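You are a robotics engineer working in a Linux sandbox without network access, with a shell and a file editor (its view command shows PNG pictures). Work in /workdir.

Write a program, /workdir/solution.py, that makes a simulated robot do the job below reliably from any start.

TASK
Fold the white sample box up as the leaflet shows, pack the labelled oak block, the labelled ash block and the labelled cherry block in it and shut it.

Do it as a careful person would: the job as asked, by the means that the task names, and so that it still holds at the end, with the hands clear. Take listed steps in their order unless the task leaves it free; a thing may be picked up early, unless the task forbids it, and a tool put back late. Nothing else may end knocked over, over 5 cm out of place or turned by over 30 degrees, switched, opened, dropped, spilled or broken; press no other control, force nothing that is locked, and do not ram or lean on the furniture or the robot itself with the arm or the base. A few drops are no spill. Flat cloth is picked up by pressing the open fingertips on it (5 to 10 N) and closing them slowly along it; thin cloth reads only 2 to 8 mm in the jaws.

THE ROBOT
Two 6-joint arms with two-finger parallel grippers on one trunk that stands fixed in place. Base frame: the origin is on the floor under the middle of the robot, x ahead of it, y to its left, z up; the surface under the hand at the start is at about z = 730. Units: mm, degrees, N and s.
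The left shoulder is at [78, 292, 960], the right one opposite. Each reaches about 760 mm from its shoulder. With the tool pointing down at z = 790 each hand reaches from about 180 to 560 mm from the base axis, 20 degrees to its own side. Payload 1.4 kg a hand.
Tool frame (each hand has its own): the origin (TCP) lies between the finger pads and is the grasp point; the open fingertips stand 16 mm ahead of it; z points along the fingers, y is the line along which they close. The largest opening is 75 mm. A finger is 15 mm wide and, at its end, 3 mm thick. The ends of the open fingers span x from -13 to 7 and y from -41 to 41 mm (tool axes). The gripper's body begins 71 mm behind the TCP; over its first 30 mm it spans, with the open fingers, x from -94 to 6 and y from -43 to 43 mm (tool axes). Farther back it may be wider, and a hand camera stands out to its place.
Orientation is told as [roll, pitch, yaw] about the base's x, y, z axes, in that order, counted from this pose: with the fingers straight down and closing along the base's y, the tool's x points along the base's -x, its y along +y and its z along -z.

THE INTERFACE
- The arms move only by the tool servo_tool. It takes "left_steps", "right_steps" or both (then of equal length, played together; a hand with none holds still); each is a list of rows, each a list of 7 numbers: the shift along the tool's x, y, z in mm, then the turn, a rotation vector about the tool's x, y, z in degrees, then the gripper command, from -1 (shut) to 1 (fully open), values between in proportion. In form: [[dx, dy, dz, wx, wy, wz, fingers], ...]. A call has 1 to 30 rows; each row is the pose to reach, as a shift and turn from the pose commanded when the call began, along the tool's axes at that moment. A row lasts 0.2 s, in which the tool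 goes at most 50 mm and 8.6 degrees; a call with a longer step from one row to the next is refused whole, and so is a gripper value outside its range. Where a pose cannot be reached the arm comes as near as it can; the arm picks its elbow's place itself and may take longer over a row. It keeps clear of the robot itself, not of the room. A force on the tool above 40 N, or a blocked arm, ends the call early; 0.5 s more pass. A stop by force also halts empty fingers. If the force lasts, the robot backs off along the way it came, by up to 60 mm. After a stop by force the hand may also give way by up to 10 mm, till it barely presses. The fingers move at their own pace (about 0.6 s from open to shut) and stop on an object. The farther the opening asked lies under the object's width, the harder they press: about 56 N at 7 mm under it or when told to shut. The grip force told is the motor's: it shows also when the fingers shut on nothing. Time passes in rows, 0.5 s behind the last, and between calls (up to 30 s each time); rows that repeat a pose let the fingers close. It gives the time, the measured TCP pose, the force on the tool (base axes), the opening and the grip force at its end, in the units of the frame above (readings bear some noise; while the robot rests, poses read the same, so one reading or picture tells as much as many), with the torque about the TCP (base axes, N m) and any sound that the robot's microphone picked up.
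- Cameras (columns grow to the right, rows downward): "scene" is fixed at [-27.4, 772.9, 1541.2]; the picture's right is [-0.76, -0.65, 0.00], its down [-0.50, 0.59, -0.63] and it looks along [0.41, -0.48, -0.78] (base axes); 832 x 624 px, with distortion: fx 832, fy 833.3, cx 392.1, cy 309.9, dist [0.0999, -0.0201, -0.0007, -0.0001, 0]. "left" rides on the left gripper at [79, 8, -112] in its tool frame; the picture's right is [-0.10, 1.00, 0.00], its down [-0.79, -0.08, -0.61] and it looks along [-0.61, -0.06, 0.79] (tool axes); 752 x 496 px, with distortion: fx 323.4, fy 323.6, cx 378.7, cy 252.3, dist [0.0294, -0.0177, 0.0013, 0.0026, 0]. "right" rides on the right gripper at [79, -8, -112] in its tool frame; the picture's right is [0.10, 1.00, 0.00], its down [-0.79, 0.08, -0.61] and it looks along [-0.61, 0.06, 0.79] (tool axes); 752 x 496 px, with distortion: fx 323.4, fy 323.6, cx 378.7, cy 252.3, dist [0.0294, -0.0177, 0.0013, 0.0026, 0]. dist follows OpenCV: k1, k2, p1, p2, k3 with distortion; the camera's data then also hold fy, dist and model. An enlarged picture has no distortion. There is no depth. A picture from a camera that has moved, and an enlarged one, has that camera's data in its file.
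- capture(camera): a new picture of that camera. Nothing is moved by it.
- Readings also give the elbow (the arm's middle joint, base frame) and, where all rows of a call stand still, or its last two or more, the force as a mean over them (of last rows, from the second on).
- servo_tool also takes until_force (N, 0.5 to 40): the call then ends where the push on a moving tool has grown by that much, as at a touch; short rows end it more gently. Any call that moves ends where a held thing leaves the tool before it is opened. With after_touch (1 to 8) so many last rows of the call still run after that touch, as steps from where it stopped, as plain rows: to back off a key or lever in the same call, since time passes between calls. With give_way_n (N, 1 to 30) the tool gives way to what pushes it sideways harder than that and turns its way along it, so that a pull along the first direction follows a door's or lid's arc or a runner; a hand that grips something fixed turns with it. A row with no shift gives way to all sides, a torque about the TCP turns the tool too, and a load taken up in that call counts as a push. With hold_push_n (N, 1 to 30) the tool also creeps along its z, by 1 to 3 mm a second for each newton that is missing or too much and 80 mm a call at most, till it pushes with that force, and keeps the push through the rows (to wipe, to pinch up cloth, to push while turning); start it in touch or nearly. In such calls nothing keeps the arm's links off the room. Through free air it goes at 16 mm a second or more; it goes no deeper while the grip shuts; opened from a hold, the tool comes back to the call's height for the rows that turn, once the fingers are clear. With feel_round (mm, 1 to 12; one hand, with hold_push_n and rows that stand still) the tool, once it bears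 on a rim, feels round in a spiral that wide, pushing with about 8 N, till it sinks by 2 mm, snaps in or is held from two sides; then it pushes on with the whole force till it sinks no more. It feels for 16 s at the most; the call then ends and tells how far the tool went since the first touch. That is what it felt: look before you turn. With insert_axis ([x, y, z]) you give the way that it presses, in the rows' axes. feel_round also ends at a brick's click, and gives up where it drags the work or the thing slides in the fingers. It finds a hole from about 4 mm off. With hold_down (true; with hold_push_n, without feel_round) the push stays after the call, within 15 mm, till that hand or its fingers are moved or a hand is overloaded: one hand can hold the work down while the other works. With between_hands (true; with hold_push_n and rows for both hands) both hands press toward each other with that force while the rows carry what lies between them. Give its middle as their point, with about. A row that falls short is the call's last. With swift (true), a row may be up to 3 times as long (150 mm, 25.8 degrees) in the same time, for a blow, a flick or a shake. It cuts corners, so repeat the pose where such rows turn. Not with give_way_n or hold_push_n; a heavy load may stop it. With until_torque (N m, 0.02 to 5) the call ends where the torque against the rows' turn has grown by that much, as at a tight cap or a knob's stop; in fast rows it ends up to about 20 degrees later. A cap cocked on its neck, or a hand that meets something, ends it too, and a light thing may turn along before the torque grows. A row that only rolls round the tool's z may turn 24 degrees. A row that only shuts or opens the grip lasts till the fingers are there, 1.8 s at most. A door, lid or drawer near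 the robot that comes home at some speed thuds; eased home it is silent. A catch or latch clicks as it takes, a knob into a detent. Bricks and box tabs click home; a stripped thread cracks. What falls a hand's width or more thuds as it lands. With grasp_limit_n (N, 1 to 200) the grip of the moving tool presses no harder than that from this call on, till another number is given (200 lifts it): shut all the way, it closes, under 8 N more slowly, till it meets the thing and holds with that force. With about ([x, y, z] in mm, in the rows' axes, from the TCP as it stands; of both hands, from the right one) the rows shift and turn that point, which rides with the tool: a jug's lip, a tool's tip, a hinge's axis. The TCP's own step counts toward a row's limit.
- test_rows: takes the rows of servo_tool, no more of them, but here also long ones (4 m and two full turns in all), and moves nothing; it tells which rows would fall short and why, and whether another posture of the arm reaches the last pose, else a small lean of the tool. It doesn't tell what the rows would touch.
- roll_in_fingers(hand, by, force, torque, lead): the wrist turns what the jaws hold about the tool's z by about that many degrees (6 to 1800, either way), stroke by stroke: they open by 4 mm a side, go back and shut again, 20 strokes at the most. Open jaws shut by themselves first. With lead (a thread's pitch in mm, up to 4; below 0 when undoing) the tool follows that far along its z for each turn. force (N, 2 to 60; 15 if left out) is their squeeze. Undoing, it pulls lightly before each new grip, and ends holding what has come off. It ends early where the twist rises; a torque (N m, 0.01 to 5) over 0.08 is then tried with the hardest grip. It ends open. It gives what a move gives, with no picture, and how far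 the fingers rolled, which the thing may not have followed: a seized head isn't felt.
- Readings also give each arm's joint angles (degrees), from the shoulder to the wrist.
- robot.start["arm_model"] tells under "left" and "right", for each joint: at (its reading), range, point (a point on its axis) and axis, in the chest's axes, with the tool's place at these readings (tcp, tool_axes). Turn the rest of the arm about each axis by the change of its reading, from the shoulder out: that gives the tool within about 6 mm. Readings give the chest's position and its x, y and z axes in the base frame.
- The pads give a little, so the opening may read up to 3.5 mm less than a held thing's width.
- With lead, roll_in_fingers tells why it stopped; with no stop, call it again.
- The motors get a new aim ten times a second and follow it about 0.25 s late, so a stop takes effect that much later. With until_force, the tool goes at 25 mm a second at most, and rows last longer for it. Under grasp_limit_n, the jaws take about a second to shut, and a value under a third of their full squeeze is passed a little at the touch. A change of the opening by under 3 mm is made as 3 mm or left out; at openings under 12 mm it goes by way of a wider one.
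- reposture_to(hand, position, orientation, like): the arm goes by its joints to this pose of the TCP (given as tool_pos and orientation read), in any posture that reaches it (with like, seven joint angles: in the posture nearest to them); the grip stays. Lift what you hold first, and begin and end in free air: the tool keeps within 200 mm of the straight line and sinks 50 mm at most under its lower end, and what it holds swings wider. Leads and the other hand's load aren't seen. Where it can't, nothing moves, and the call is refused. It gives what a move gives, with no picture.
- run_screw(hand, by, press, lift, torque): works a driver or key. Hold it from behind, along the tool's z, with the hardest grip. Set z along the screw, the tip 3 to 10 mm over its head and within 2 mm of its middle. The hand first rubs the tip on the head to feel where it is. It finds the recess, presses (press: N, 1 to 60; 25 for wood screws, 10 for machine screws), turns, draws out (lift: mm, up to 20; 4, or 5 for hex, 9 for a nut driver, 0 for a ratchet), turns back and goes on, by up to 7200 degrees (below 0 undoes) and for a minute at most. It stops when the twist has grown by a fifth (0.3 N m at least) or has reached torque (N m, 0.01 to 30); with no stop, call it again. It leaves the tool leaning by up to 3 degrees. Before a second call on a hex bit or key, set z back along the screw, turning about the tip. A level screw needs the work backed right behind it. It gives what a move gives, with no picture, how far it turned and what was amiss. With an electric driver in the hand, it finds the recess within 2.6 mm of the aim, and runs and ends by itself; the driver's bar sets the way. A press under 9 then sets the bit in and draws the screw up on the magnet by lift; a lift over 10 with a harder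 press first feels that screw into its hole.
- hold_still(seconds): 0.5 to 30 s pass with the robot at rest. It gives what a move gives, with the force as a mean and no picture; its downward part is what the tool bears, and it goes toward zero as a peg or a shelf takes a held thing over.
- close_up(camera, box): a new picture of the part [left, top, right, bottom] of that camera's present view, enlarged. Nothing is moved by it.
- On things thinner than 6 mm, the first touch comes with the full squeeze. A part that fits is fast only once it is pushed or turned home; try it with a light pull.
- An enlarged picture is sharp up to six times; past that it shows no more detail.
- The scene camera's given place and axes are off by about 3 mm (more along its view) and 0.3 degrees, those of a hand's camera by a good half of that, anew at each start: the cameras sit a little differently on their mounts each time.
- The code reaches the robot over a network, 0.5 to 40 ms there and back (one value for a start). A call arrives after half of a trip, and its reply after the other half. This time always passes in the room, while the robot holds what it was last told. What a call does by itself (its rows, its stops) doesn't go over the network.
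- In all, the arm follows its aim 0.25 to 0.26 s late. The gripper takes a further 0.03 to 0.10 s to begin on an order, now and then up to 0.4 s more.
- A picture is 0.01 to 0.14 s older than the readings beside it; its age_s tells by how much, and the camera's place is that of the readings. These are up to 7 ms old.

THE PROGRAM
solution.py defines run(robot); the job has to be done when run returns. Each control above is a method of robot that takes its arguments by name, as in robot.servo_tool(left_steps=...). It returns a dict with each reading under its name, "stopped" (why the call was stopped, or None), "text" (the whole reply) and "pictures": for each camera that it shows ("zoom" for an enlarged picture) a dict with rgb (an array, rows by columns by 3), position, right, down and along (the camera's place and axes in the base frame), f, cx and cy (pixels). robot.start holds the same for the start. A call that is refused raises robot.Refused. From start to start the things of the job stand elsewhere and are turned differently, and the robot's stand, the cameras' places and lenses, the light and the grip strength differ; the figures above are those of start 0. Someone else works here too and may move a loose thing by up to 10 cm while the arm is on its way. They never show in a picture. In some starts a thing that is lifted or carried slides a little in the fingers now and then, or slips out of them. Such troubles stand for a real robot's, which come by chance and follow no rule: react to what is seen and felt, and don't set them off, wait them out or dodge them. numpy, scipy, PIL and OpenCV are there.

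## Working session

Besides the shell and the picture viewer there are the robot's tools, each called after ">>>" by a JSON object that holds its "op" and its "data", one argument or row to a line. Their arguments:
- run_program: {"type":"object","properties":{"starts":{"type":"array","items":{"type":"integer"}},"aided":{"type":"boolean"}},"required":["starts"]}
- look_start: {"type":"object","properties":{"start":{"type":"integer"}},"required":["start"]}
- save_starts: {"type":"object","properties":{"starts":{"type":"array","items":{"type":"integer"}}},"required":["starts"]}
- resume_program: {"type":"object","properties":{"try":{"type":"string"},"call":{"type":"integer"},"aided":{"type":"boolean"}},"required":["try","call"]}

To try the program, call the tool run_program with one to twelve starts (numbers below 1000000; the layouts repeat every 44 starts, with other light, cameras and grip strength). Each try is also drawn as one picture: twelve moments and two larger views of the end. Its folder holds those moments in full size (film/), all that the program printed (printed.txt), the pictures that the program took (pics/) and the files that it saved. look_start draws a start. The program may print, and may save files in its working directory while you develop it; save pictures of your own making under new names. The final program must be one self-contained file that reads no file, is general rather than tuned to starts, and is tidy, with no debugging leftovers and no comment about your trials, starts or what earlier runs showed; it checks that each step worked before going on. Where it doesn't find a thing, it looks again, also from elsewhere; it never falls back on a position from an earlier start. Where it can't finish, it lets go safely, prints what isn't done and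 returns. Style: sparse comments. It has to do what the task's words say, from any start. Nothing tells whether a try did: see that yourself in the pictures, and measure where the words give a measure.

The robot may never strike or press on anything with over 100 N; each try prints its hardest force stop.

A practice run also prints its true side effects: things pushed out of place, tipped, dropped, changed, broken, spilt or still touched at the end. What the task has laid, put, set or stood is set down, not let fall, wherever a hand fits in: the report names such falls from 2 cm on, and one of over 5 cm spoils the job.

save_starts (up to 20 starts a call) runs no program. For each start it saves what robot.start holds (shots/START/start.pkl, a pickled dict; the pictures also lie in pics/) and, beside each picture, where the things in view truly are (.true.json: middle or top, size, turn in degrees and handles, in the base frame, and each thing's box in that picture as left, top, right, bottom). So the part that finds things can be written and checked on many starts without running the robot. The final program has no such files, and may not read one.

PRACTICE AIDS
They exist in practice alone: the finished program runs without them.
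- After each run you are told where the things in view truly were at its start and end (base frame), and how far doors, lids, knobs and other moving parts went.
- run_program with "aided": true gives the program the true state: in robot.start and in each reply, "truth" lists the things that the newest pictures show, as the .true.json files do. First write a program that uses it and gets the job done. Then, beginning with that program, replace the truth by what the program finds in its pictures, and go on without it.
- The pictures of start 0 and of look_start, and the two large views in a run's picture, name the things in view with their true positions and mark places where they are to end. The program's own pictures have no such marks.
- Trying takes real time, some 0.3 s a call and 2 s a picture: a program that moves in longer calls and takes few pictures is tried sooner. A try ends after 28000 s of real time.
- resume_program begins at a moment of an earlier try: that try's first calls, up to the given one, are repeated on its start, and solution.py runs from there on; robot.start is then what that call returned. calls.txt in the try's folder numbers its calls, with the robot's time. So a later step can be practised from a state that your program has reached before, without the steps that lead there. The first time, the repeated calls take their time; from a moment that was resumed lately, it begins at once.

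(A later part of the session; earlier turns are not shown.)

```bash
cd /workdir && cat src/plan.py src/place.py
```

```text
# ---------------------------------------------------------------- keeping clear

# Balls in tool axes (x, y, z, radius); a finger's y counts outward from its pad.
FINGER = np.array([(1.5, 1, 10, 6), (-3, 3, -3, 9), (-3, 4, -20, 11), (-22, 4, -14, 9), (-5, 9, -42, 14),
                   (-42, 7, -36, 13), (-30, 12, -56, 15), (-66, 10, -52, 13), (-89, 14, -64, 15), (-44, 12, -74, 15)])
HOUSING = np.array([(x, y, -75, 22) for x in (-10, -44, -78) for y in (-24, 24)]
                   + [(-44, 0, z, 33) for z in (-112, -145, -175)]
                   + [(5, 0, -122, 13), (32, 0, -122, 12), (58, 0, -122, 12), (87, 0, -123, 19)])
HAND = np.r_[FINGER, FINGER * vec(1, -1, 1, 1), HOUSING][:, :3]
SPREAD = np.outer(np.repeat([0.5, -0.5, 0], [len(FINGER), len(FINGER), len(HOUSING)]), [0, 1, 0])
RADII = np.r_[FINGER[:, 3], FINGER[:, 3], HOUSING[:, 3], 34, 36, 36, 44, 42, 42, 42, 42, 46, 42, 42]
TIPS = [0, 1, len(FINGER), len(FINGER) + 1]
PLATFORM = vec(-300, -440, 795), vec(175, 440, 868)


def balls(arm, poses, opening):
    """Centres of the balls that cover the arm, for each pose."""
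    own = HAND + np.multiply.outer(opening, SPREAD)
    shoulder, elbow, knuckle, wrist, across = arm.kin.shape(poses)[2]
    links = ([wrist + 74 * across, (2 * wrist + knuckle) / 3 + 66 * across, (2 * wrist + knuckle) / 3 - 10 * across]
             + [knuckle + (elbow - knuckle) * k for k in np.linspace(0, 1, 6)]
             + [elbow + (shoulder - elbow) * k for k in (0.25, 0.5)])
    return np.concatenate([own @ poses[:, :3, :3].transpose(0, 2, 1) + poses[:, None, :3, 3], np.stack(links, 1)], 1)


def outside(points, low, high):
    d = np.maximum(low - points, points - high)
    return np.linalg.norm(np.maximum(d, 0), axis=-1) + np.minimum(d.max(-1), 0)


def apart(centres, points, radii=0.0):
    """For each set of balls, its distance from the points."""
    return ((cdist(centres.reshape(-1, 3), points) - radii).min(1).reshape(len(centres), -1) - RADII).min(1)


def body_room(arm, centres):
    """How far the balls are from the robot's platform, and the hand from its own shoulder and upper arm."""
    hand, shoulder = centres[:, :len(HAND)], arm.kin.points[0] * (1, 1, 0)
    own = np.concatenate([centres[:, -2:], np.broadcast_to(shoulder + np.outer((890, 960), UP), (len(centres), 2, 3))], 1)
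    near = np.linalg.norm(hand[:, :, None] - own[:, None], axis=-1) - RADII[:len(HAND), None] - (42, 42, 58, 70)
    return np.minimum((outside(centres, *PLATFORM) - RADII).min(1), near.min((1, 2)))


def room(cell, arm, poses, opening):
    """For each pose, how far the arm is from its limits and from the fixed things."""
    centres = balls(arm, poses, opening)
    margins = [2 * arm.kin.inverse(poses)[1], body_room(arm, centres),
               np.delete(centres[..., 2] - RADII - TABLE, TIPS, 1).min(1) * 3]
    for frame, low, high in cell.obstacles.values():
        margins.append((outside(apply(inv(frame), centres), low, high) - RADII).min(1))
    return np.min(margins, 0)


def loaded(cell, arm, aims):
    """Room for the stacked aims and for the poses commanded to exert their forces, and how far those lead."""
    q = arm.kin.inverse(aims.pose)[0] - arm.offset
    led = arm.kin.pose(q + arm.kin.torques(q, aims.force, aims.at) / STIFFNESS)
    centres = balls(arm, led, aims.opening)
    margin = np.min([room(cell, arm, aims.pose, aims.opening), 4 * arm.kin.inverse(led)[1] + 4, body_room(arm, centres)], 0)
    return margin, centres, np.linalg.norm(led[:, :3, 3] - aims.pose[:, :3, 3], axis=1)


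def backed(pose, distance):
    return pose @ T(p=-UP * distance)


def raised(pose, height):
    return T(p=UP * max(0.0, TABLE + height - apply(pose, TIP)[2])) @ pose


def way_room(cell, arm, stops):
    """The least room on a way that goes by the joints from stop to stop."""
    q = np.concatenate([np.linspace(a, b, int(np.abs(b - a).max() / 3) + 2)[1:] for a, b in zip(stops, stops[1:])])
    poses, other = arm.kin.pose(q + arm.offset), cell.other(arm)
    centres = balls(arm, poses, arm.opening)
    return min(room(cell, arm, poses, arm.opening).min(), apart(centres, cell.card()).min(),
               apart(centres, balls(other, other.pose()[None], other.opening)[0], RADII).min() - 8)


def travel(cell, arm, pose):
    """Through the air to the pose, by the shortest way that is clear."""
    def joints(M):
        (q,), (slack,) = arm.kin.inverse(M[None])
        return q - arm.offset if slack > -1 else None
    if arm.adrift:
        arm.anchor()
    here, end = arm.goal(), joints(pose)
    if end is None:
        raise Trouble('a pose is out of reach')
    ways = [[arm.q, end]]
    for height in (90, 140, 200):
        for a, b in ((raised(here, height), raised(pose, height)),
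                     (backed(here, height - 50), backed(pose, height - 50))):
            stops = [q for q in (joints(a), joints(b)) if q is not None]
            ways += [[arm.q, *stops, end]]
    plain, dice = ways[1:], np.random.default_rng(0)
    for i in range(150):
        way = plain[i % len(plain)]
        middle = (way[1] + way[-2] + arm.rest * i / 75) / (2 + i / 75) + dice.normal(0, 8 + i / 8, 6)
        if np.all(np.abs(middle - arm.kin.limits.mean(1)) < np.ptp(arm.kin.limits, axis=1) / 2 - 4):
            ways.append([way[0], way[1], middle, way[-2], way[-1]])
    enough = min(16.0, way_room(cell, arm, [end, end]) - 2, way_room(cell, arm, [arm.q, arm.q]) - 2)
    margins = []
    for i, way in enumerate(ways):
        margins.append(way_room(cell, arm, way))
        if max(margins) >= enough - i / 25:
            break
    if max(margins) < min(enough - 5, 0):
        raise NoWay('there is no clear way for the %s arm' % arm.hand)
    arm.swing(*ways[int(np.argmax(margins))][1:])


def retreat(cell, arm, distance):
    """Draws the hand back and up, as far as the arm can and by the line that has most room."""
    here, other = arm.goal(), cell.other(arm)
    others, options = balls(other, other.goal()[None], other.opening)[0], []
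    for upward in (0.5, 0.0, 1.0):
        way = unit(upward * UP - (1 - upward) * here[:3, 2]) * distance
        poses = np.array([T(p=way * share) @ here for share in np.linspace(0, 1, 9)])
        margin = np.minimum(room(cell, arm, poses, arm.opening), apart(balls(arm, poses, arm.opening), others, RADII) - 4)
        count = np.argmax(np.r_[margin < min(margin[0], 2) - 1, True])
        options.append((count, poses[count - 1]))
    arm.move(Aim(max(options, key=lambda option: option[0])[1]), step=15)


def park(cell, arm):
    if np.abs(arm.q - arm.rest).max() > 3:
        travel(cell, arm, arm.kin.pose(arm.rest + arm.offset))


def bring(cell, arm, aim):
    """To the aim, with the other arm sent to rest if it is in the way."""
    arm.opening = aim.opening
    other = cell.other(arm)
    if apart(balls(arm, aim.pose[None], aim.opening), balls(other, other.pose()[None], other.opening)[0], RADII) < 20:
        park(cell, other)
    try:
        travel(cell, arm, aim.pose)
    except NoWay:
        park(cell, other)
        travel(cell, arm, aim.pose)

# ---------------------------------------------------------------- placing and holding the box

Choice = namedtuple('Choice', 'score work holds')
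HOLD_WIDTH, LONGEST_LEAD = 30.0, 102.0


class Work:
    """One way for one hand to do a job on the box. Its aims are in box axes."""
    cost = 0.0

    def __init__(self, cell, arm):
        self.cell, self.arm, self.fix = cell, arm, np.eye(4)

    def strain(self, spots):
        """What it costs to have the box held at these spots."""
        return 0.0

    def go(self, *aims, **options):
        self.arm.move(*[moved(self.cell.box @ self.fix, aim) for aim in aims], **options)

    def follow(self, *aims):
        self.arm.follow([moved(self.cell.box @ self.fix, aim) for aim in aims], step=8)

    def come(self, aim):
        bring(self.cell, self.arm, moved(self.cell.box, aim))

    def stand(self, aim, press, sideways=NONE):
        self.go(lifted(aim, 8), step=15, ease=True)
        self.arm.settle()
        self.go(lifted(aim, 0), *(pressing(aim, n) for n in (2, 4, 8) if n < press), pressing(aim, press, sideways), step=3)

    def touch(self, aim, press=7.0):
        """Stands on the aim and takes its height from what is felt."""
        self.stand(aim, press)
        error = self.where(aim.at)[2] - apply(pressing(aim, press).pose, aim.at)[2]
        self.fix = T(p=UP * np.clip(error, -5, 5)) @ self.fix
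        print('   touch', round(error, 1))  #D

    def step_off(self, aim, height):
        self.go(pressing(aim, 3), lifted(aim, 4), lifted(aim, height), step=15)

    def where(self, at):
        return apply(inv(self.cell.box @ self.fix) @ self.arm.pose(), at)


def footholds(spots, opening, leans=(-15, 0, 15, 25, 35, 42)):
    return [Aim(placed((*spot, CARD), leaning(heading, lean), sole(lean)), NONE, sole(lean), opening)
            for spot in spots for heading in range(-180, 180, 15) for lean in leans]


def capped(margin):
    return np.minimum(margin, 25) + 0.05 * margin


class Holds:
    """The aims at which the other hand may press on the box while the work is at these points of its outline."""

    def __init__(self, aims, press, during=slice(None), card=None):
        self.aims, self.press, self.during, self.card = aims, press, during, card
        self.stack = stacked([pressing(aim, 1.0) for aim in aims])
        self.spots = np.array([apply(aim.pose, aim.at) for aim in aims])

    def reachable(self, cell, box, arm):
        aims = moved(box, self.stack._replace(force=self.stack.force * self.press))
        near = np.flatnonzero(arm.kin.inverse(aims.pose)[1] > 0)
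        aims = Aim(*(column[near] for column in aims))
        press = self.press * np.minimum(1, LONGEST_LEAD / loaded(cell, arm, aims)[2])
        margin, led, _ = loaded(cell, arm, aims._replace(force=aims.force * press[:, None] / self.press))
        cost = 5 * np.arccos(-aims.pose[:, 2, 2].clip(-1, 1)) + 0.5 * (self.press - press)
        good = np.flatnonzero(margin > 0)
        return near[good], margin[good], cost[good], press[good], balls(arm, aims.pose[good], aims.opening[good]), led[good]

    def best(self, reachable, work, own, ahead, card, ceiling, floor):
        index, margin, cost, press, centres, led = reachable
        best, own, ahead = (floor, None), own[self.during], ahead[self.during]
        if not len(index):
            return best
        points, radii = own.reshape(-1, 3), np.tile(RADII, len(own))
        margin = np.minimum(margin, apart(centres, points, radii) - 8)
        cost = cost + (work.strain(self.spots[index]) if self.card is None else 0)
        for i in np.argsort(cost - capped(margin))[:60]:
            if min(ceiling, capped(margin[i]) - cost[i]) <= best[0]:
                break
            m = min(margin[i], 2 * apart(centres[i:i + 1], card)[0],
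                    apart(np.array([led[i], centres[i]]), np.r_[points, ahead.reshape(-1, 3)], np.tile(radii, 2)).min() - 4)
            if min(ceiling, capped(m) - cost[i]) > best[0]:
                best = min(ceiling, capped(m) - cost[i]), self.aims[index[i]]._replace(force=-UP * press[i])
        return best


def standing_on(spots, press):
    return Holds(footholds(spots, HOLD_WIDTH), press)


class Job:
    """The ways of doing one job, and what the other hand has to do meanwhile."""

    def __init__(self, cell, works, moving=(), sweep=(), *holds):
        self.cell, self.works, self.holds = cell, works, holds
        self.outlines = {arm: stacked([aim for work in works if work.arm is arm for aim in work.outline()])
                         for arm in {work.arm for work in works}}
        self.still = card_points(cell.angles, [name for name in PANELS if name not in moving])
        self.swept = np.concatenate([self.still] + [card_points({**cell.angles, **angles}, moving) for angles in sweep])

    def rate_works(self, box):
        rated = []
        for arm, outline in self.outlines.items():
            works = [work for work in self.works if work.arm is arm]
            aims = moved(box, outline)
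            margin, led, _ = loaded(self.cell, arm, aims)
            centres = balls(arm, aims.pose, aims.opening)
            margin = margin.reshape(len(works), -1).min(1)
            for work, m, own, ahead in zip(works, margin, np.split(centres, len(works)), np.split(led, len(works))):
                if m > 0:
                    m = min(m, 3 * apart(own, apply(box, self.still)).min() + 10)
                rated.append((capped(m) - work.cost, work, own, ahead))
        return sorted(rated, key=lambda item: -item[0])

    def rate(self, box, enough=-99.0):
        best, reachable = Choice(enough, None, ()), {}
        for score, work, own, ahead in self.rate_works(box)[:16 * max(1, len(self.holds)) ** 2]:
            if score <= best.score:
                break
            other, chosen = self.cell.other(work.arm), []
            for holds in self.holds:
                if (holds, other) not in reachable:
                    reachable[holds, other] = holds.reachable(self.cell, box, other)
                card = apply(box, self.swept if holds.card is None else holds.card)
                score, hold = holds.best(reachable[holds, other], work, own, ahead, card, score, best.score)
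                if hold is None:
                    break
                chosen.append(hold)
            else:
                best = Choice(score, work, chosen)
        return best


def fits(cell, box, points):
    """By how much the box at that place clears the leaflet and the board, and stays on the table."""
    points = apply(box, points)
    margins = [outside(apply(inv(frame), points), low, high).min() for frame, low, high in cell.obstacles.values()]
    return min(margins + [apply(box, (0, 50, 0))[0] - cell.table_edge - 50])


def better_place(cell, job, least):
    """The nearest place for the box where the job has room to spare."""
    points = card_points(cell.angles, above=-9)[:-1:3]
    here = vec(*cell.box[:2, 3], yaw_of(cell.box))
    yaws = range(-36, 37, 9) if standing(cell) else here[2:]
    grid = np.array([(x, y, yaw) for x in range(330, 520, 15) for y in range(0, 300, 25) for yaw in yaws], float)
    grid = grid[np.argsort(np.linalg.norm((grid - here) * (1, 0.6, 2.2), axis=1))]
    best, tried = (least, None), []
    for place in grid:
        box = flat_pose(*place)
        margin = fits(cell, box, points)
        if margin < 12 or any(np.abs((place - p) / (16, 26, 10)).max() < 1 and s < -25 for p, s in tried):
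            continue
        if min(fits(cell, blend(cell.box, box, share), points) for share in (0.33, 0.67)) < min(6, fits(cell, cell.box, points) - 3):
            continue
        score = job.rate(box).score
        tried.append((place, score))
        score = min(score, 1.3 * margin)
        if score > best[0]:
            best = (score, box)
        if best[1] is not None and best[0] > 21 - len(tried) / 12 or len(tried) > 200:
            break
    print('   searched', len(tried), round(best[0]), best[1] is not None and (best[1][:2, 3], round(yaw_of(best[1]))))  #D
    return best[1]


def standing(cell):
    return [name for name in ('side+', 'side-') if cell.angles[name] > 50]


def best_handle(cell, handles, goal, ignored=()):
    """Of the aims at which a hand could move the box, the one with most room all the way."""
    stack = stacked(handles)
    card = apply(cell.box, card_points(cell.angles, [name for name in PANELS if name not in ignored]))
    cost, options = 20 - 20 * np.abs(stack.pose[:, 2, 2]), []
    for arm in cell.arms.values():
        margin = np.min([loaded(cell, arm, moved(blend(cell.box, goal, share), stack))[0] for share in (0, 0.5, 1)], 0)
        best = np.argsort(cost - capped(margin))[:40]
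        clear = apart(balls(arm, cell.box @ stack.pose[best], stack.opening[best]), card)
        options += zip(capped(np.minimum(margin[best], 2 * clear)) - cost[best], [arm] * 40, best)
    score, arm, index = max(options, key=lambda option: option[0])
    return score, Work(cell, arm), handles[index]


def wall_handles(cell, name):
    side = np.sign(PANELS[name][1][0])
    return [Aim(placed((side * 96.5, v, 34), leaning(heading, lean), NONE), NONE, NONE, 44.0)
            for v in (-40, -20, 0, 20, 40) for heading in (90, -90) for lean in (-15, 0, 15, 30)]


def carry(cell, goal, sides=None):
    """Takes the box by a standing side and slides it to the goal, or as far toward it as a hand can."""
    for share in (1.0, 0.6, 0.3):
        end = blend(cell.box, goal, share)
        score, hand, grasp = max((best_handle(cell, wall_handles(cell, name), end, [name]) for name in sides or standing(cell)),
                                 key=lambda option: option[0])
        if score > 2:
            break
    else:
        return slide(cell, goal)
    park(cell, cell.other(hand.arm))
    hand.come(lifted(grasp, 45))
    hand.go(lifted(grasp, 25), grasp, step=15, ease=True)
    hand.arm.grip(1.0, grasp_limit_n=20)
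    print('   carry', hand.arm.hand, hand.arm.read('opening'), hand.arm.read('grasp_force'))  #D
    cell.box = end
    hand.go(grasp._replace(opening=1.0), step=15, turn=4, ease=True)
    hand.arm.settle()
    u = apply(grasp.pose, NONE)[0]
    upright = moved(about(vec(u, 0, 0), (0, -6 * np.sign(u), 0)), grasp)
    hand.go(upright._replace(opening=1.0), hold=1)
    hand.go(upright, hold=1)
    hand.go(lifted(grasp, 70), step=15)
    return hand.arm


def slide(cell, goal, press=8.0):
    """Shifts the box under two fingertips, which can't turn it."""
    way = goal[:3, 3] - cell.box[:3, 3]
    end = T(p=1.15 * way) @ cell.box
    holds = footholds([(0, 0), (0, 40), (0, -30)], 70, (0, 15, 25, 35))
    score, hand, hold = best_handle(cell, holds, end)
    if score < -3:
        raise Trouble('the box is out of reach')
    park(cell, cell.other(hand.arm))
    hand.come(lifted(hold, 30))
    hand.stand(hold, press)
    cell.box = end
    hand.go(pressing(hold, press, 0.35 * press * way / max(np.linalg.norm(way), 6) @ end[:3, :3]), step=12, hold=1)
    hand.step_off(hold, 60)
    cell.box = T(p=-0.15 * way) @ end
    return hand.arm


def arrange(cell, job, least=8.0):
    """How to do the job; the box is slid elsewhere first if the arms have too little room."""
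    for _ in range(4):
        choice = job.rate(cell.box)
        if choice.score >= least:
            break
        goal = better_place(cell, job, choice.score + 3)
        if goal is None:
            break
        cell.check((carry if standing(cell) else slide)(cell, goal))
    else:
        choice = job.rate(cell.box)
    if choice.score < -4:
        raise Trouble('the arms have no room at the box')
    tell(cell, choice)  #D
    return choice
```

```bash
cd /workdir && cat src/fold.py src/lid.py
```

```text
# ---------------------------------------------------------------- folding

class Flap(Work):
    """Jaws across a crease whose flap lies on the table, the outer pad on the flap."""

    def __init__(self, cell, arm, crease, out, length, shift, flip, lean, tilt=0):
        super().__init__(cell, arm)
        self.tilt = tilt
        self.out, self.length, self.lean, self.radius = vec(*out, 0), length, lean, length - 16
        self.axis = np.cross(UP, self.out)
        self.crease = vec(*crease, 0) + shift * self.axis
        self.R = leaning(np.degrees(np.arctan2(out[1], out[0])) + 90 * flip, lean)
        self.outer = np.sign(self.out @ self.R[:, 1])
        self.cost = abs(lean) / 3 + abs(shift) / 25

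    def aim(self, reach, height, tilt, width, push=0.0, lift=0.0, finger=1):
        """The outer (or inner) fingertip `reach` beyond the crease, the tool leaning outward by `tilt`."""
        at = sole(self.lean) + vec(0, finger * self.outer * width / 2, 0)
        pose = placed(self.crease + self.out * reach + UP * height, rv(self.axis * tilt) @ self.R, at)
        return Aim(pose, UP * lift - self.out * push, at, width)

    def tip(self, finger=1):
        p = self.where(sole(self.lean) + vec(0, finger * self.outer * self.arm.read('opening') / 2, 0)) - self.crease
        return p @ self.out, p[2]


class Pinch(Flap):
    """Squeezes the flap's edge against the inner finger's foothold and tips it up, so that it stays ajar."""
    PRESS, SQUEEZE, WIDTH, WIDEST, ANGLE = 19.0, 13.0, 66.0, 75.0, 25.0

    def straddle(self, inset, tilt, width, press=0.0, share=1.0, opening=None):
        """The inner finger stands `inset` behind the crease and bears that share of the press."""
        aim = self.aim(-inset, CARD, -tilt, width, finger=-1)
        at = aim.at * (1, 2 * share - 1, 1)
        return pressing(aim._replace(at=at, opening=width if opening is None else opening), press)

    def outline(self):
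        inset, wide = self.WIDTH - self.length, self.WIDTH + 8
        return [lifted(self.straddle(inset, 0, wide), 30), self.straddle(inset, -3, wide, self.PRESS),
                self.straddle(inset, 18, self.WIDTH, self.PRESS)]

    def run(self, share):
        L, press, inset, wide = self.length, self.PRESS, self.WIDTH - self.length, self.WIDTH + 8
        self.come(self.outline()[0])
        self.touch(self.straddle(inset, -np.degrees(CARD / wide), wide, share=0.5), 12)
        level = np.degrees((self.tip()[1] - self.tip(-1)[1] + CARD) / wide)

        def flat(width, press, opening=None):
            return self.straddle(inset, level - np.degrees(CARD / width), width, press, share, opening)
        print('   level', round(level, 1), np.round(self.tip(), 1), np.round(self.tip(-1), 1))  #D
        self.go(flat(wide, press))
        self.go(flat(self.WIDTH, press, 0), hold=6, grasp_limit_n=self.SQUEEZE)
        print('   shut', self.arm.read('opening'), self.arm.read('grasp_force'), np.round(self.tip(), 1), np.round(self.tip(-1), 1))  #D
        if self.arm.read('opening') > self.WIDEST:
            inset -= self.arm.read('opening') - self.WIDEST + 2
            self.go(flat(self.WIDEST - 2, 7, self.WIDEST - 3), hold=4)
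            self.go(flat(self.WIDEST - 2, press, self.WIDEST - 3))
            print('   slid', self.arm.read('opening'), self.arm.read('grasp_force'), np.round(self.tip(), 1), np.round(self.tip(-1), 1))  #D
        held, tilt, inset = self.arm.read('opening'), level, -self.tip(-1)[0]
        if held > L - 4:
            aims, back = [], max(held - L, 0)
            for rise in np.linspace(0, self.ANGLE * L / (L + back), 10):
                width = back * cos(rise) + np.sqrt(min(L, held) ** 2 - (back * sin(rise)) ** 2)
                tilt = level + rise - np.degrees(CARD / held)
                aims.append(self.straddle(inset, tilt, width, press, min(1, share + rise / 20), 0))
            self.go(*aims, hold=8)
            print('   top', self.arm.read('opening'), self.arm.read('grasp_force'), np.round(self.tip(), 1)); look(self.cell, self.arm.hand, fix=False)  #D
        self.go(self.straddle(inset + 1, tilt, wide, 6), lifted(self.straddle(inset + 1, tilt, wide), 6),
                lifted(self.straddle(inset - 4, 0, wide), 30))


class FrontPinch(Pinch):
    """The inner finger has to stand on the narrow wall top, or two creases share the bend and both spring back."""
    WIDTH, WIDEST, ANGLE = 54.0, 49.0, 28.0


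class Hook(Flap):
    """Hooks a flap that stands ajar and bends it far enough for it to spring back upright."""

    def behind(self, angle, moment=0.0):
        r = self.radius
        return self.aim(r * cos(angle) + 1.5 * sin(angle), 1.5 + r * sin(angle) - 1.5 * cos(angle), 5, 30,
                        moment / r * sin(angle), moment / r * cos(angle))

    def strain(self, spots):
        return (22 - self.tilt) / 4 + np.abs((spots - self.crease) @ self.axis) / 25

    def edge(self, angle, below, push=0.0, gap=0.0):
        L = self.length
        return self.aim(L * cos(angle) + below * sin(self.tilt) + gap, L * sin(angle) - below, self.tilt, 60, push)

    def outline(self):
        return [lifted(self.edge(0, 0, gap=9), 55), self.edge(0, 0, gap=9), self.behind(90, 200), self.behind(140, 300)]

    def run(self, ajar, over, moment, dwell):
        L, push = self.length, 9 - self.tilt / 9

        def bending(angle):
            return self.behind(angle, moment * np.clip((angle - ajar) / (ajar + 15), 0, 1))
        if ajar < 40:
            below = min(L * sin(ajar), 8)
            press = 3.0 * (below < 8)
            (self.touch if press else self.stand)(self.edge(ajar, below, gap=9), 2 * press)
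            self.go(pressing(self.edge(ajar, below, 0), press, -2 * self.out), step=4)
            angles = ajar + np.linspace(0, 1, 8) ** 1.5 * (55 - ajar)
            aims = [self.edge(a, below + 0.1 * (a - ajar), min(push, 1.2 * moment / L / sin(a))) for a in angles]
            aims[0] = aims[0]._replace(force=aims[0].force - press * UP)
        else:
            self.stand(self.edge(ajar, 18, gap=12), 0)
            aims = [self.edge(ajar, 18)]
        self.go(*aims, *map(bending, np.linspace(max(70, ajar + 10), over - 15, 6)), self.behind(over, 1.3 * moment))
        look(self.cell, self.arm.hand, fix=False)  #D
        self.cell.robot.hold_still(seconds=dwell)
        print('   over', np.round(self.tip(), 1), pushes(self.cell, self.arm, self.behind(over).at)); look(self.cell, self.arm.hand, fix=False)  #D
        self.go(*[self.behind(a, m) for a, m in zip(np.linspace(over, 80, 5)[1:], moment * vec(0.5, 0.2, 0, 0))],
                self.aim(22, self.radius, 5, 30), self.aim(22, 75, 5, 30), step=15)


def chain(front, top, inner, back=0.0):
    """Reach and height of the front wall's top and of a point `back` from the inner wall's edge, and that wall's slope."""
    slopes = np.cumsum((front, top, inner))
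    points = np.cumsum(vec(48.2, 6.7, 44.6 - back)[:, None] * np.c_[cos(slopes), sin(slopes)], 0) + (0, 1.5)
    return points[0], points[2] + 1.5 * vec(sin(slopes[2]), -cos(slopes[2])), slopes[2]


class Raise(Flap):
    """Hooks the front wall up by its far edge, grasps it as deep as the wall top and creases that."""

    def riding(self, front, top, inner, push=0.0, gap=0.0):
        _, edge, slope = chain(front, top, inner)
        tip = edge - np.interp(slope, (10, 70), (5, 9)) * vec(sin(self.tilt), cos(self.tilt))
        lift = np.clip(min(200, 12 * slope) - push * edge[1], 0, 200) / edge[0] * (push > 0)
        return self.aim(tip[0] + gap, max(tip[1], 0), self.tilt, 30, push, lift)

    def grasped(self, front, top, opening=0.0, depth=52.0):
        _, tip, slope = chain(front, top, 0, depth)
        return self.aim(*tip, 90 - slope, max(opening, 3))._replace(opening=opening)

    def strain(self, spots):
        return np.abs((spots - self.crease) @ self.axis) / 25

    def outline(self):
        start = self.riding(0, 0, 0, gap=9)
        return [lifted(start, 40), start, self.riding(22, 14, 26, 4), self.grasped(44, 18, 14), self.grasped(15, 78)]

    def run(self):
        rest = vec(*(max(0, self.cell.angles[name]) for name in family('front')))
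        start = self.riding(*rest, gap=9)
        press = 3.0 * (apply(start.pose, start.at)[2] < 2)
        (self.touch if press else self.stand)(start, 2 * press)
        self.go(pressing(self.riding(*rest), press, -2 * self.out), pressing(self.riding(*rest), press, -5.5 * self.out), step=4)
        print('   edge', np.round(self.tip(), 1))  #D
        way = (((0, 3, 8), 6), ((1, 6, 11), 6), ((5, 9, 16), 5.5), ((12, 12, 21), 4.5), ((22, 14, 25), 3.7), ((34, 14, 25), 3.2))
        self.go(*[self.riding(*np.maximum(rest, state), push) for state, push in way], step=8)
        print('   up', np.round(self.tip(), 1)); look(self.cell, self.arm.hand, fix=False)  #D
        self.go(self.grasped(42, 26, 16, 25)._replace(force=-3 * self.out), self.grasped(44, 18, 14, 54)._replace(force=-3 * self.out),
                step=8, ease=True)
        self.arm.grip(0.0, hold=3, grasp_limit_n=50)
        print('   grasp', np.round(self.tip(), 1), self.arm.read('opening'), self.arm.read('grasp_force')); look(self.cell, self.arm.hand, fix=False)  #D
        if self.arm.read('opening') > 1.2:
            self.go(*[self.grasped(*state) for state in np.linspace((38, 26), (15, 78), 6)], hold=8)
            print('   bent', np.round(self.tip(), 1), self.arm.read('opening'), self.arm.read('grasp_force')); look(self.cell, self.arm.hand, fix=False)  #D
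            self.go(self.grasped(18, 58), self.grasped(20, 42))
        loose = self.grasped(20, 42)._replace(opening=30.0)
        self.go(loose, loose, loose._replace(pose=backed(loose.pose, 70)))


class Roll(Flap):
    """The inner fingertip stands the front up and takes the inner wall over and down; then the jaws squeeze it home."""
    MOMENT = 220.0

    def behind(self, front, bend, off=0.0, load=1.0):
        top = min(0.7 * bend, 90)
        end, edge, slope = chain(front, top, bend - top)
        slope = max(slope, 95)
        bite = np.interp(slope, (100, 140, 180), (22, 14, 11))
        tip = edge - bite * vec(cos(slope), sin(slope)) + (2 * max(sin(slope), 0), 0) + off * vec(sin(slope), -cos(slope))
        if front < 90:
            push, lift = load * self.MOMENT * tip[::-1] / (tip @ tip)
        else:
            push, lift = np.linalg.solve(vec(tip, tip - end)[:, ::-1], self.MOMENT * vec(1.2, np.interp(bend, (55, 80), (0.6, 1))))
        width = max(14, end[0] - tip[0] + np.interp(slope, (110, 150), (0, 16)))
        return self.aim(*tip, np.interp(slope, (130, 200), (self.tilt, 0)), width, push, lift, finger=-1)

    def strain(self, spots):
        return np.abs((spots - self.crease) @ self.axis) / 12

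    def rest(self):
        return self.cell.angles['front'], self.cell.angles['top'] + self.cell.angles['inner']

    def squeeze(self, width, press=0.0, opening=None, tilt=0.0):
        return pressing(self.aim(1.5, 14, tilt, width), press)._replace(opening=width if opening is None else opening)

    def seat(self):
        """Under a light grip the pads slide down and drag the tabs into their slots."""
        self.cell.heard = ''
        self.go(self.squeeze(10, 0, 0), hold=6, grasp_limit_n=9)
        for press in (14, 19, 24):
            self.go(self.squeeze(10, press, 0), hold=5, step=2)
            print('   down', np.round(self.tip(-1), 1), self.arm.read('opening'), self.arm.read('grasp_force'))  #D
            if 'click' in self.cell.heard:
                break
        self.go(self.squeeze(10, 0, 0))

    def outline(self):
        start = self.behind(*self.rest(), 14, 0)
        return [lifted(start, 50), start, self.behind(70, 60), self.behind(90, 100), self.squeeze(40, 6)]

    def run(self):
        front, bend = self.rest()
        self.go(self.behind(front, bend, 14, 0), step=15, ease=True)
        self.arm.settle()
        self.go(self.behind(front, bend, 0, 0), step=8)
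        way = [*np.linspace((front + 8, bend + 14), (88, bend + 22), 6), *[(90, a) for a in range(66, 140, 12) if a > bend + 26]]
        self.follow(*[self.behind(*state) for state in way])
        show(self.cell, self.arm, 'rolled', self.behind(90, 138).at); look(self.cell, self.arm.hand, fix=False)  #D
        self.go(self.aim(-28, 22, 0, 34, 0, -8, finger=-1), self.squeeze(24, 6), self.squeeze(18, 2), step=4, grasp_limit_n=200)
        for tilt in (0, 0, 3, -3, 3, 0):
            self.go(self.squeeze(10, -2, 0, tilt), hold=6)
            print('   hard', np.round(self.tip(-1), 1), self.arm.read('opening'), self.arm.read('grasp_force'))  #D
            if self.arm.read('opening') < 11:
                self.seat()
                break
        self.go(self.squeeze(10, 0, 30), hold=2)
        retreat(self.cell, self.arm, 80)


class Ear(Work):
    """Grasps an ear from above and turns it round the end of its side wall."""

    def __init__(self, cell, arm, name, flip, lean):
        super().__init__(cell, arm)
        self.name, self.cost = name, abs(lean) / 3
        self.signs = np.sign(PANELS[name][3][0] + (0,))
        self.R = leaning(90 * flip, lean)

    def aim(self, angle, opening):
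        grasp = placed(self.signs * (96.5, 83.2 + 34, 0) + 25 * UP, self.R)
        turn = about(self.signs * (96.5, 83.2, 0), UP * angle * self.signs[0] * self.signs[1])
        return Aim(turn @ grasp, NONE, TIP, opening)

    def strain(self, spots):
        return 400 / np.linalg.norm(spots - self.signs * (96.5, 83.2, 0), axis=1)

    def outline(self):
        start = self.cell.angles[self.name]
        return [lifted(self.aim(start, 40), 45), self.aim(start, 40)] + [self.aim(a, 3) for a in (50, 100, 145)]

    def run(self, over):
        start = self.cell.angles[self.name]
        self.go(lifted(self.aim(start, 40), 32), ease=True)
        self.arm.settle()
        self.go(self.aim(start, 40), step=12, ease=True)
        self.arm.grip(1.0, grasp_limit_n=35)
        print('   grasp', self.arm.read('opening'), self.arm.read('grasp_force'))  #D
        self.go(*[self.aim(a, 1.0) for a in np.linspace(start, over, 12)[1:]], hold=10, turn=8)
        show(self.cell, self.arm, 'ear'); look(self.cell, self.arm.hand, fix=False)  #D
        self.go(*[self.aim(a, 1.0) for a in np.linspace(over, 88, 5)[1:]], turn=8)
        self.go(self.aim(88, 24), self.aim(88, 24), lifted(self.aim(88, 24), 50), step=15)


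BASE_SPOTS = [(u, v) for u in (-25, 0, 25) for v in (-45, 0, 45)]
LID_SPOTS = [(u, v) for u in (-35, 0, 35) for v in (160, 200)]
# name: the crease's middle, the way out, the flap's width, the room along it, the crease's moment (N mm), footholds
FLAPS = {'side+': ((96.5, 0), (1, 0), 47.0, 60, 190, BASE_SPOTS),
         'side-': ((-96.5, 0), (-1, 0), 47.0, 60, 190, BASE_SPOTS),
         'wing+': ((92.2, 230), (1, 0), 39.5, 30, 170, LID_SPOTS),
         'wing-': ((-92.2, 230), (-1, 0), 39.5, 30, 170, LID_SPOTS),
         'tuck': ((0, 297.2), (0, 1), 39.1, 50, 200, LID_SPOTS)}


def family(name):
    return [name] + [kin for child in CREASES if PANELS[child][0] == name for kin in family(child)]


def with_hold(cell, work, hold, action):
    """Runs the action while the other hand holds the box down."""
    holder = Work(cell, cell.other(work.arm))
    work.come(work.outline()[0])
    holder.arm.opening = hold.opening
    travel(cell, holder.arm, cell.box @ lifted(hold, 25).pose)
    holder.stand(hold, -hold.force[2])
    work.arm.brace = holder.arm, moved(cell.box, pressing(hold, -hold.force[2]))
    try:
        action()
    finally:
        work.arm.brace = None
    holder.step_off(hold, 30)


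def fold_flap(cell, name, over, dwell, done=78):
    crease, out, length, span, moment, spots = FLAPS[name]

    def ways(kind, leans, tilts=(0,)):
        return [kind(cell, arm, crease, out, length, shift, flip, lean, tilt) for arm in cell.arms.values()
                for shift in np.linspace(-span, span, 5) for flip in (1, -1) for lean in leans for tilt in tilts]
    hooking = Job(cell, ways(Hook, (0, -10, 10), (8, 22)), family(name), [{name: a} for a in (60, 100, 150)],
                  standing_on(spots, 18.0))
    for _ in range(3):
        if cell.angles[name] > done:
            return
        if cell.angles[name] < 3.5:
            pinching = Job(cell, ways(Pinch, (0,)), family(name))
            pinch = arrange(cell, Both(pinching, hooking)).work
            pinch.run(0.85)
            cell.check(pinch.arm)
        if cell.angles[name] >= 3.5:
            choice = arrange(cell, hooking, 3.0)
            with_hold(cell, choice.work, *choice.holds, lambda: choice.work.run(cell.angles[name], over, moment, dwell))
            cell.check(choice.work.arm)


class Both:
    """A job that is to be done where the next one has room too."""

    def __init__(self, first, second):
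        self.first, self.second = first, second

    def rate(self, box):
        choice = self.first.rate(box)
        return choice if choice.score < -10 else choice._replace(score=min(choice.score, self.second.rate(box).score))


def fold_ear(cell, name, over=145):
    works = [Ear(cell, arm, name, flip, lean) for arm in cell.arms.values() for flip in (1, -1) for lean in (0, -12, 12, 24)]
    job = Job(cell, works, [name, PANELS[name][0]], [{name: a} for a in (0, 60, 100, 150)],
              standing_on(BASE_SPOTS + [(-60, -165), (0, -165), (60, -165), (-40, 170), (40, 170)], 12.0))
    choice = arrange(cell, job)
    with_hold(cell, choice.work, *choice.holds, lambda: choice.work.run(over))
    cell.check(choice.work.arm)


def front_ways(cell, kind, leans, tilts, crease=-86.5, length=99.5, shifts=(-15, 0, 15)):
    return [kind(cell, arm, (0, crease), (0, -1), length, shift, flip, lean, tilt) for arm in cell.arms.values()
            for shift in shifts for flip in (1, -1) for lean in leans for tilt in tilts]


def raise_front(cell):
    spots, moving = [(u, v) for u in (-25, 0, 25) for v in (25, 50, 65)], family('front')
    for _ in range(4):
        if cell.angles['top'] + cell.angles['inner'] > 22:
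            return
        raising = Job(cell, front_ways(cell, Raise, (0, -10, 10), (14,)), moving, [{'front': 35, 'top': 16, 'inner': 30}],
                      standing_on(spots, 14.0))
        if cell.angles['top'] + cell.angles['inner'] < 3.5:
            pinching = Job(cell, front_ways(cell, FrontPinch, (0,), (0,), -141.4, 44.6), moving)
            pinch = arrange(cell, Both(pinching, raising)).work
            pinch.run(0.85)
            cell.check(pinch.arm)
        if cell.angles['top'] + cell.angles['inner'] >= 3.5:
            choice = arrange(cell, raising, 3.0)
            with_hold(cell, choice.work, *choice.holds, choice.work.run)
            cell.check(choice.work.arm)


def roll_front(cell):
    spots = [(u, v) for u in (-25, 0, 25) for v in (25, 50, 65)]
    job = Job(cell, front_ways(cell, Roll, (0, -10, 10), (0, 8)), family('front') + ['front ear+', 'front ear-'],
              [{'front': 85, 'top': 30, 'inner': 60}], standing_on(spots, 18.0))
    choice = arrange(cell, job, 3.0)
    with_hold(cell, choice.work, *choice.holds, choice.work.run)
    cell.check(choice.work.arm)


def square_sides(cell):
    for name in ('side+', 'side-'):
        if cell.angles[name] < 79:
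            cell.check(carry(cell, cell.box, [name]))


class Bend(Flap):
    """Grasps a flap that stands up and turns it about its crease; the grasp itself keeps the box in place."""

    def grasped(self, angle, opening=1.0, press=0.0):
        grasp = placed(self.crease + UP * (1.5 + self.length - 10), self.R, NONE)
        pose = about(self.crease + 1.5 * UP, self.axis * (90 - angle)) @ grasp
        return Aim(pose, -press * UP, apply(inv(pose), self.crease), opening)

    def outline(self):
        start = self.grasped(self.start, 26)
        return [start._replace(pose=backed(start.pose, 40)), start] + [self.grasped(a, 3, 4) for a in (100, 130, self.over)]

    def run(self):
        self.go(self.grasped(self.start, 26), step=12, ease=True)
        self.arm.grip(0.0, hold=2, grasp_limit_n=45)
        print('   grasp', self.arm.read('opening'), self.arm.read('grasp_force'))  #D
        self.go(*[self.grasped(a, 0, 4) for a in np.linspace(self.start, self.over, 12)[1:]], hold=18, turn=8)
        look(self.cell, self.arm.hand, fix=False)  #D
        self.go(*[self.grasped(a, 0, 2) for a in np.linspace(self.over, 92, 6)[1:]], turn=8)
        self.go(self.grasped(92, 24), self.grasped(92, 24), lifted(self.grasped(92, 24), 50), step=15)


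def bend_job(cell, name, over):
    crease, out, length, span, moment, spots = FLAPS[name]
    works = [Bend(cell, arm, crease, out, length, shift, flip, lean) for arm in cell.arms.values()
             for shift in np.linspace(-span, span, 3) for flip in (1, -1) for lean in (0, -15, 15, -30, 30)]
    for work in works:
        work.start, work.over = cell.angles[name], over
    return Job(cell, works, [name])


class Lid(Flap):
    """One pad lifts the lid by its far edge, and its tip takes it over and down."""

    def behind(self, angle, push=0.0, gap=0.0):
        back = min(90, max(angle / 2, angle - 14))
        along = vec(cos(angle), sin(angle))
        normal = vec(sin(angle), -cos(angle))
        corner = 48.2 * vec(cos(back), sin(back)) + 164 * along + 1.5 * normal + (0, 1.5)
        tilt = np.interp(angle, (70, 120), (self.tilt, 0))
        below = np.interp(angle, (2, 40), (4, 26))
        tip = corner - below * (vec(sin(tilt), cos(tilt)) if angle + tilt < 90 else along)
        force = push * vec(1, 0) + 1.4 * min(angle / 20, 1) * normal * (1, -1)
        return self.aim(tip[0] + gap, max(tip[1], 0), tilt, np.interp(angle, (100, 140), (60, 44)), *force)

    def outline(self):
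        start = self.behind(0, gap=9)
        return [lifted(start, 60), start] + [self.behind(a) for a in (40, 80, 115, 150, 180)]


def front_grasps():
    return [Aim(placed((u, -83.2, 36), leaning(heading, lean), NONE), NONE, NONE, 40.0)
            for u in (-30, 0, 30) for heading in (0, 180) for lean in (-15, 0, 15, 30)]
```

```bash
cd /workdir && cat src/dbg.py exp/e25.py tools/mk.sh tools/fake.py tools/env.py tools/last.sh tools/rows.py
```

```text
# ---------------------------------------------------------------- dev harness
import pickle, glob, os
np.set_printoptions(suppress=True,linewidth=170,precision=1)
OFF={'left':np.array([0.36,-0.28,0.77,-1.22,0.29,0.64]),'right':np.array([-1.17,1.29,-0.38,1.31,-1.01,2.7])}
NAMES={'front wall':'front','wall top':'top','inner wall':'inner','back wall':'back','lid':'lid','lid flap':'tuck'}
for w,t in(('left','-'),('right','+')): NAMES.update({w+' side':'side'+t,w+' front ear':'front ear'+t,w+' back ear':'back ear'+t,w+' lid wing':'wing'+t})
class Spy:
    def __init__(s,robot):
        s.r=robot; s.start=robot.start; s.Refused=robot.Refused; s.log=[]; s.truth={}; s.cell=None; s.note(s.start)
    def note(s,r):
        for t in r.get('truth') or []: s.truth[t['name'].replace('white sample box ','')]=t
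    def __getattr__(s,name):
        def call(**kw):
            r=getattr(s.r,name)(**kw); s.note(r)
            d={k:v for k,v in r.items() if k not in('pictures','text')}; d['kind']=name+' '+kw.get('camera','')
            d['arms']={h:{k:np.copy(v) for k,v in vars(a).items() if k in('offset','bias','lag','opening','sent','q','side','torque','force','adrift')} for h,a in s.cell.arms.items()}
            d['box']=s.cell.box.copy(); d['angles']=dict(s.cell.angles); s.log.append(d)
            extra=[k for k in r if not k.startswith(('left_','right_','chest','time','text','pictures','stopped','truth','stops','left joints','right joints','taken'))]
            if r.get('stopped') or extra: print('  !!',len(s.log),r.get('stopped'),{k:r[k] for k in extra})
            return r
        return call
class Cell:
    def __init__(s,robot,resume=None):
        s.robot=robot; s.heard=''; robot.cell=s; s.reply=robot.start; s.box=flat_pose(336.2,246,-6.5); s.angles={n:0. for n in CREASES}; s.table_edge=150; s.obstacles={'leaflet':(flat_pose(555,285,-4)@T(rv([0,38,0])),vec(0,-200,-20),vec(200,200,330)),'board':(flat_pose(441,-117,71),vec(-70,-125,-9),vec(70,125,30))}
        if resume:
            L=pickle.load(open(f'/workdir/runs/{resume[0]}/log.pkl','rb')); k=resume[1]-1
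            robot.start=pickle.load(open('/workdir/shots/0/start.pkl','rb')); robot.log=L[:k+1]
            s.reply=[d for d in robot.log if 'left_joint angles' in d][-1]
        s.arms={h:Arm(s,h) for h in('left','right')}
        for h,a in s.arms.items(): a.offset=OFF[h].copy()
        if resume:
            d=L[min(k+1,len(L)-1)]; s.box=d['box']; s.angles=dict(d['angles'])
            for h,a in s.arms.items():
                for n,v in L[k]['arms'][h].items(): setattr(a,n,v if v.ndim else v.item())
    def other(s,a): return s.arms['left' if a.hand=='right' else 'right']
    def card(s): return apply(s.box,card_points(s.angles))
    def spy(s,a,extra,at):
        s.n=getattr(s,'n',0)+1
        if s.n%3==0: show(s,a,'follow %s'%(extra@s.box[:3,:3]),at); look(s,a.hand,fix=False)
    def check(s,a): look(s,a.hand)
def look(c,cam='left',tag='',fix=True):
    if cam=='scene': c.robot.capture(camera='scene')
    elif isinstance(cam,str): c.robot.capture(camera=cam)
    else:
        P,half=cam; k=c.robot.start['pictures']['scene']; d=apply(c.box,P)-k['position']; z=d@k['along']
        x=k['f']*(d@k['right'])/z+k['cx']; y=k['f']*(d@k['down'])/z+k['cy']; h=k['f']*half/z
        c.robot.close_up(camera='scene',box=[int(max(0,x-h*4/3)),int(max(0,y-h)),int(min(832,x+h*4/3)),int(min(624,y+h))])
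    now={t['name'].replace('white sample box ',''):t for t in c.robot.log[-1].get('truth') or []}; b=now.get('white sample box')
    short=lambda n:n.replace('right ','+').replace('left ','-').replace(' wall','').replace('lid wing','wing').replace('front ear','fe').replace('back ear','be')
    seen=c.__dict__.setdefault('told',{}); new={n:round(t['now']) for n,t in sorted(now.items()) if 'now' in t and abs(t['now']-seen.get(n,0))>1.4}; seen.update(new)
    bb=b and (*map(int,b['centre']),int(b['yaw']),b['tilt']); print(len(c.robot.log),tag,' '.join(f"{short(n)}={v}" for n,v in new.items()),bb if bb and bb!=seen.get(0) else ''); seen[0]=bb or seen.get(0)
    c.angles.update({short(n) if 0 else NAMES[n]:t['now'] for n,t in now.items() if n in NAMES})
    if b and fix: c.box=flat_pose(*b['centre'][:2],b['yaw'])
def show(c,a,tag='',at=TIP):
    I=inv(c.box); p=apply(I@a.pose(),at); g=apply(I@a.goal(),at)
    print(len(c.robot.log),tag,a.hand[0],'at',p,'err',p-g,'F',-I[:3,:3]@a.read('force'),'g',a.read('opening'),a.read('grasp_force'))
def tell(c,ch):
    w=ch.work; print('score',round(ch.score),type(w).__name__,w.arm.hand,getattr(w,'crease',''),getattr(w,'tilt',''),w.R[:,0].round(1),getattr(w,'lean',''),*[x for h in ch.holds for x in ('hold',apply(h.pose,h.at),h.pose[:3,2],h.force[2].round())])
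def pushes(c,a,at=TIP):
    q=a.joints(); d=a.kin.inverse(a.sent[None])[0][0]-q-a.bias; J=np.array([a.kin.torques(q,e,at) for e in np.eye(3)]).T
    return c.box[:3,:3].T@np.linalg.lstsq(J/(STIFFNESS*FRICTION)[:,None],d/FRICTION,rcond=None)[0]
RESUME=None
def run(robot):
    spy=Spy(robot)
    c=Cell(spy,RESUME)
    try: main(c)
    except Trouble as e: print('TROUBLE',e); look(c,'scene')
    finally: pickle.dump(spy.log,open('log.pkl','wb'))
RESUME=('057_start0',622)
def main(c):
    c.check(carry(c,flat_pose(395,100,12)))
    crease,out,length,span,moment,_=FLAPS['wing+']
    spots=[(u,v) for u in(-55,-20,20,55) for v in (180,210,240)]
    Hook.strain=lambda s,sp:np.abs((sp-s.crease)@s.axis)/25+0.5*np.maximum(0,np.abs((sp-s.crease)@s.axis)-35)
    works=[Hook(c,arm,crease,out,length,sh,fl,le,10) for arm in c.arms.values() for sh in np.linspace(-span,span,3) for fl in(1,-1) for le in(0,-12,12,-25,25)]
    for w in works: w.cost=abs(w.lean)/5; w.radius=28
    ch=arrange(c,Job(c,works,['wing+'],[{'wing+':a} for a in(60,100,150)],standing_on(spots,18.)),-3)
    with_hold(c,ch.work,*ch.holds,lambda:ch.work.run(c.angles['wing+'],160,170,4)); c.check(ch.work.arm)
    if c.angles['wing+']<85: return
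    works=[Lid(c,a,(0,86.5),(0,1),212,sh,fl,le,22) for a in c.arms.values() for sh in(-30,0,30) for fl in(1,-1) for le in(0,-10,10)]
    moving=family('back')
    card=np.concatenate([card_points({**c.angles,'back':b,'lid':l},moving) for b,l in((40,10),(90,0),(90,25))])
    job=Job(c,works,moving,[],Holds(front_grasps(),6.0,slice(0,5),card))
    ch=arrange(c,job,3); w=ch.work; hold=ch.holds[0]; a=w.arm
    H=Work(c,c.other(a))
    H.come(lifted(hold,45)); H.go(lifted(hold,25),lifted(hold,0),step=15,ease=True); H.arm.grip(0.,grasp_limit_n=30); H.go(pressing(hold,6)._replace(opening=0.))
    a.opening=60.; travel(c,a,c.box@w.outline()[0].pose)
    def say(tag):
        look(c,'scene',tag,fix=False); print('     tip',np.round(w.tip(),1),pushes(c,a))
    w.touch(w.behind(0,gap=9),6)
    w.go(pressing(w.behind(0),3,-2*w.out),pressing(w.behind(0),3,-5*w.out),step=4); say('edge')
    w.go(*[w.behind(x,np.interp(x,(10,50),(5,0))) for x in (1,2,4,7,11,16,22,30,40)],step=15); say('40')
    w.go(*[w.behind(x,np.interp(x,(10,50),(5,0))) for x in range(46,116,6)],step=25); say('112')
    H.go(lifted(hold,0)._replace(opening=0.)); H.go(lifted(hold,0),hold=1); H.go(lifted(hold,40),moved(T(p=vec(0,-90,0)),lifted(hold,70)))
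    for x0,x1 in((112,140),(140,160),(160,170),(170,180)):
        w.go(*[w.behind(x) for x in np.linspace(x0,x1,6)[1:]],step=15); say(str(x1))
    w.go(pressing(w.behind(180),12),hold=20); say('pressed')
    w.go(lifted(w.behind(180),4),lifted(w.behind(180),20),lifted(w.behind(180),70),step=5); say('off')
    c.robot.hold_still(seconds=10); look(c,((0,0,40),170))
#!/bin/bash
cat src/core.py src/model.py src/plan.py src/place.py src/fold.py src/lid.py src/dbg.py "$@" > solution.py; python3 -m py_compile solution.py
# dry run of solution.py with an ideal robot (no contact): python3 tools/fake.py [start]
import sys,pickle,numpy as np,time
G={}; exec(open('/workdir/solution.py').read(),G)
st=pickle.load(open(f'/workdir/shots/{sys.argv[1] if len(sys.argv)>1 else 0}/start.pkl','rb'))
class R:
    Refused=RuntimeError
    def __init__(s):
        s.start=st; s.r={k:v for k,v in st.items() if k not in('pictures','arm_model')}; s.n=0; s.r["stopped"]=None; s.r["text"]=""
        s.kin={h:G['Kinematics'](st['arm_model'][h],np.array([0,0,960.])) for h in('left','right')}
        s.M={h:s.kin[h].pose(np.array(st[h+'_joint angles'])[G['JOINTS']]) for h in s.kin}
    def servo_tool(s,**kw):
        s.n+=1
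        for h in s.kin:
            rows=kw.get(h+'_steps')
            if rows:
                r=rows[-1]; s.M[h]=s.M[h]@G['T'](G['rv'](r[3:6]),r[:3]); q=s.kin[h].inverse(s.M[h][None])[0][0]
                q=s.cell.arms[h].q if hasattr(s,'cell') else q; s.r[h+'_joint angles']=list(np.insert(q,2,0)); s.r[h+'_opening']=(r[6]+1)*37.5; n=len(rows)
        s.r['time']+=0.5+0.2*n
        return dict(s.r)
    def __getattr__(s,n): return lambda **kw: {**s.r,'pictures':{}}
C=G['Cell']; i0=C.__init__
def init(c,*a,**k): i0(c,*a,**k); R.cell=c
C.__init__=init
def wrap_(cls,f):
    r=G[cls].run
    def run(w,*a): x=r(w,*a); f(w); return x
    G[cls].run=run
def nm(w): return ([n for n,f in G['FLAPS'].items() if np.allclose(f[1],w.out[:2]) and abs(f[2]-w.length)<.01]+['inner'])[0]
wrap_('Raise',lambda w:w.cell.angles.update(front=13.,top=44.,inner=4.)); wrap_('Roll',lambda w:w.cell.angles.update({n:90. for n in('front','top','inner','side+','side-','front ear+','front ear-')})); wrap_('Pinch',lambda w:w.cell.angles.update({nm(w):6.})); wrap_('Hook',lambda w:w.cell.angles.update({nm(w):92.}))
wrap_('Ear',lambda w:w.cell.angles.update({w.name:75.}))
import os; os.chdir('/tmp'); t=time.time(); r=R(); G['run'](r); print('calls',r.n,'time',round(r.r['time']),'cpu',round(time.time()-t,1))
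# exec this to get the built solution's names and a Cell `c` at its RESUME moment, without a simulator
import sys,pickle,numpy as np,time
exec(open('/workdir/solution.py').read())
class _R:
    Refused=RuntimeError
    start=pickle.load(open('/workdir/shots/0/start.pkl','rb'))
c=Cell(Spy(_R()),RESUME)
def why(c,arm,aims):
    P=aims.pose; ce=balls(arm,P,aims.opening)
    print('  limits',(2*arm.kin.inverse(P)[1]).round(),'body',body_room(arm,ce).round(),'table',(np.delete(ce[...,2]-RADII-TABLE,TIPS,1).min(1)*3).round(),*[(n,(outside(apply(inv(f),ce),l,h)-RADII).min(1).round()) for n,(f,l,h) in c.obstacles.items()],'loaded',loaded(c,arm,aims)[0].round())
#!/bin/bash
# last.sh cols width [sed selection] : montage of the newest run's pictures
d=${RUN:-$(ls -d runs/* | tail -1)}; rm -f view/a.jpg
python3 tools/mont.py view/a.jpg $1 $2 $(ls $d/pics/*.png | grep -v /000_ | sort -V | sed -n "${3:-p}")
# rows.py run first last hand : readings per call
import pickle,sys,glob,numpy as np
np.set_printoptions(suppress=True,precision=1,linewidth=200)
d=glob.glob(f'/workdir/runs/{sys.argv[1]}*')[0]; L=pickle.load(open(d+'/log.pkl','rb')); h=sys.argv[4]
for i in range(int(sys.argv[2])-1,min(len(L),int(sys.argv[3]))):
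    r=L[i]
    if h+'_opening' not in r: continue
    a=r['arms'][h]; B=r['box'][:3,:3].T
    print(i+1,r['time'],'open',r[h+'_opening'],float(a['opening']),'G',r[h+'_grasp_force'],'lead',B@(a['sent'][:3,3]-r[h+'_tool_pos']),'pos',B@(r[h+'_tool_pos']-r['box'][:3,3]),'ori',r[h+'_orientation'],'F',-B@r[h+'_force'],{t['name'][17:]:t['now'] for t in r.get('truth') or [] if any(k in t['name'] for k in sys.argv[5:]) and 'now' in t})
```

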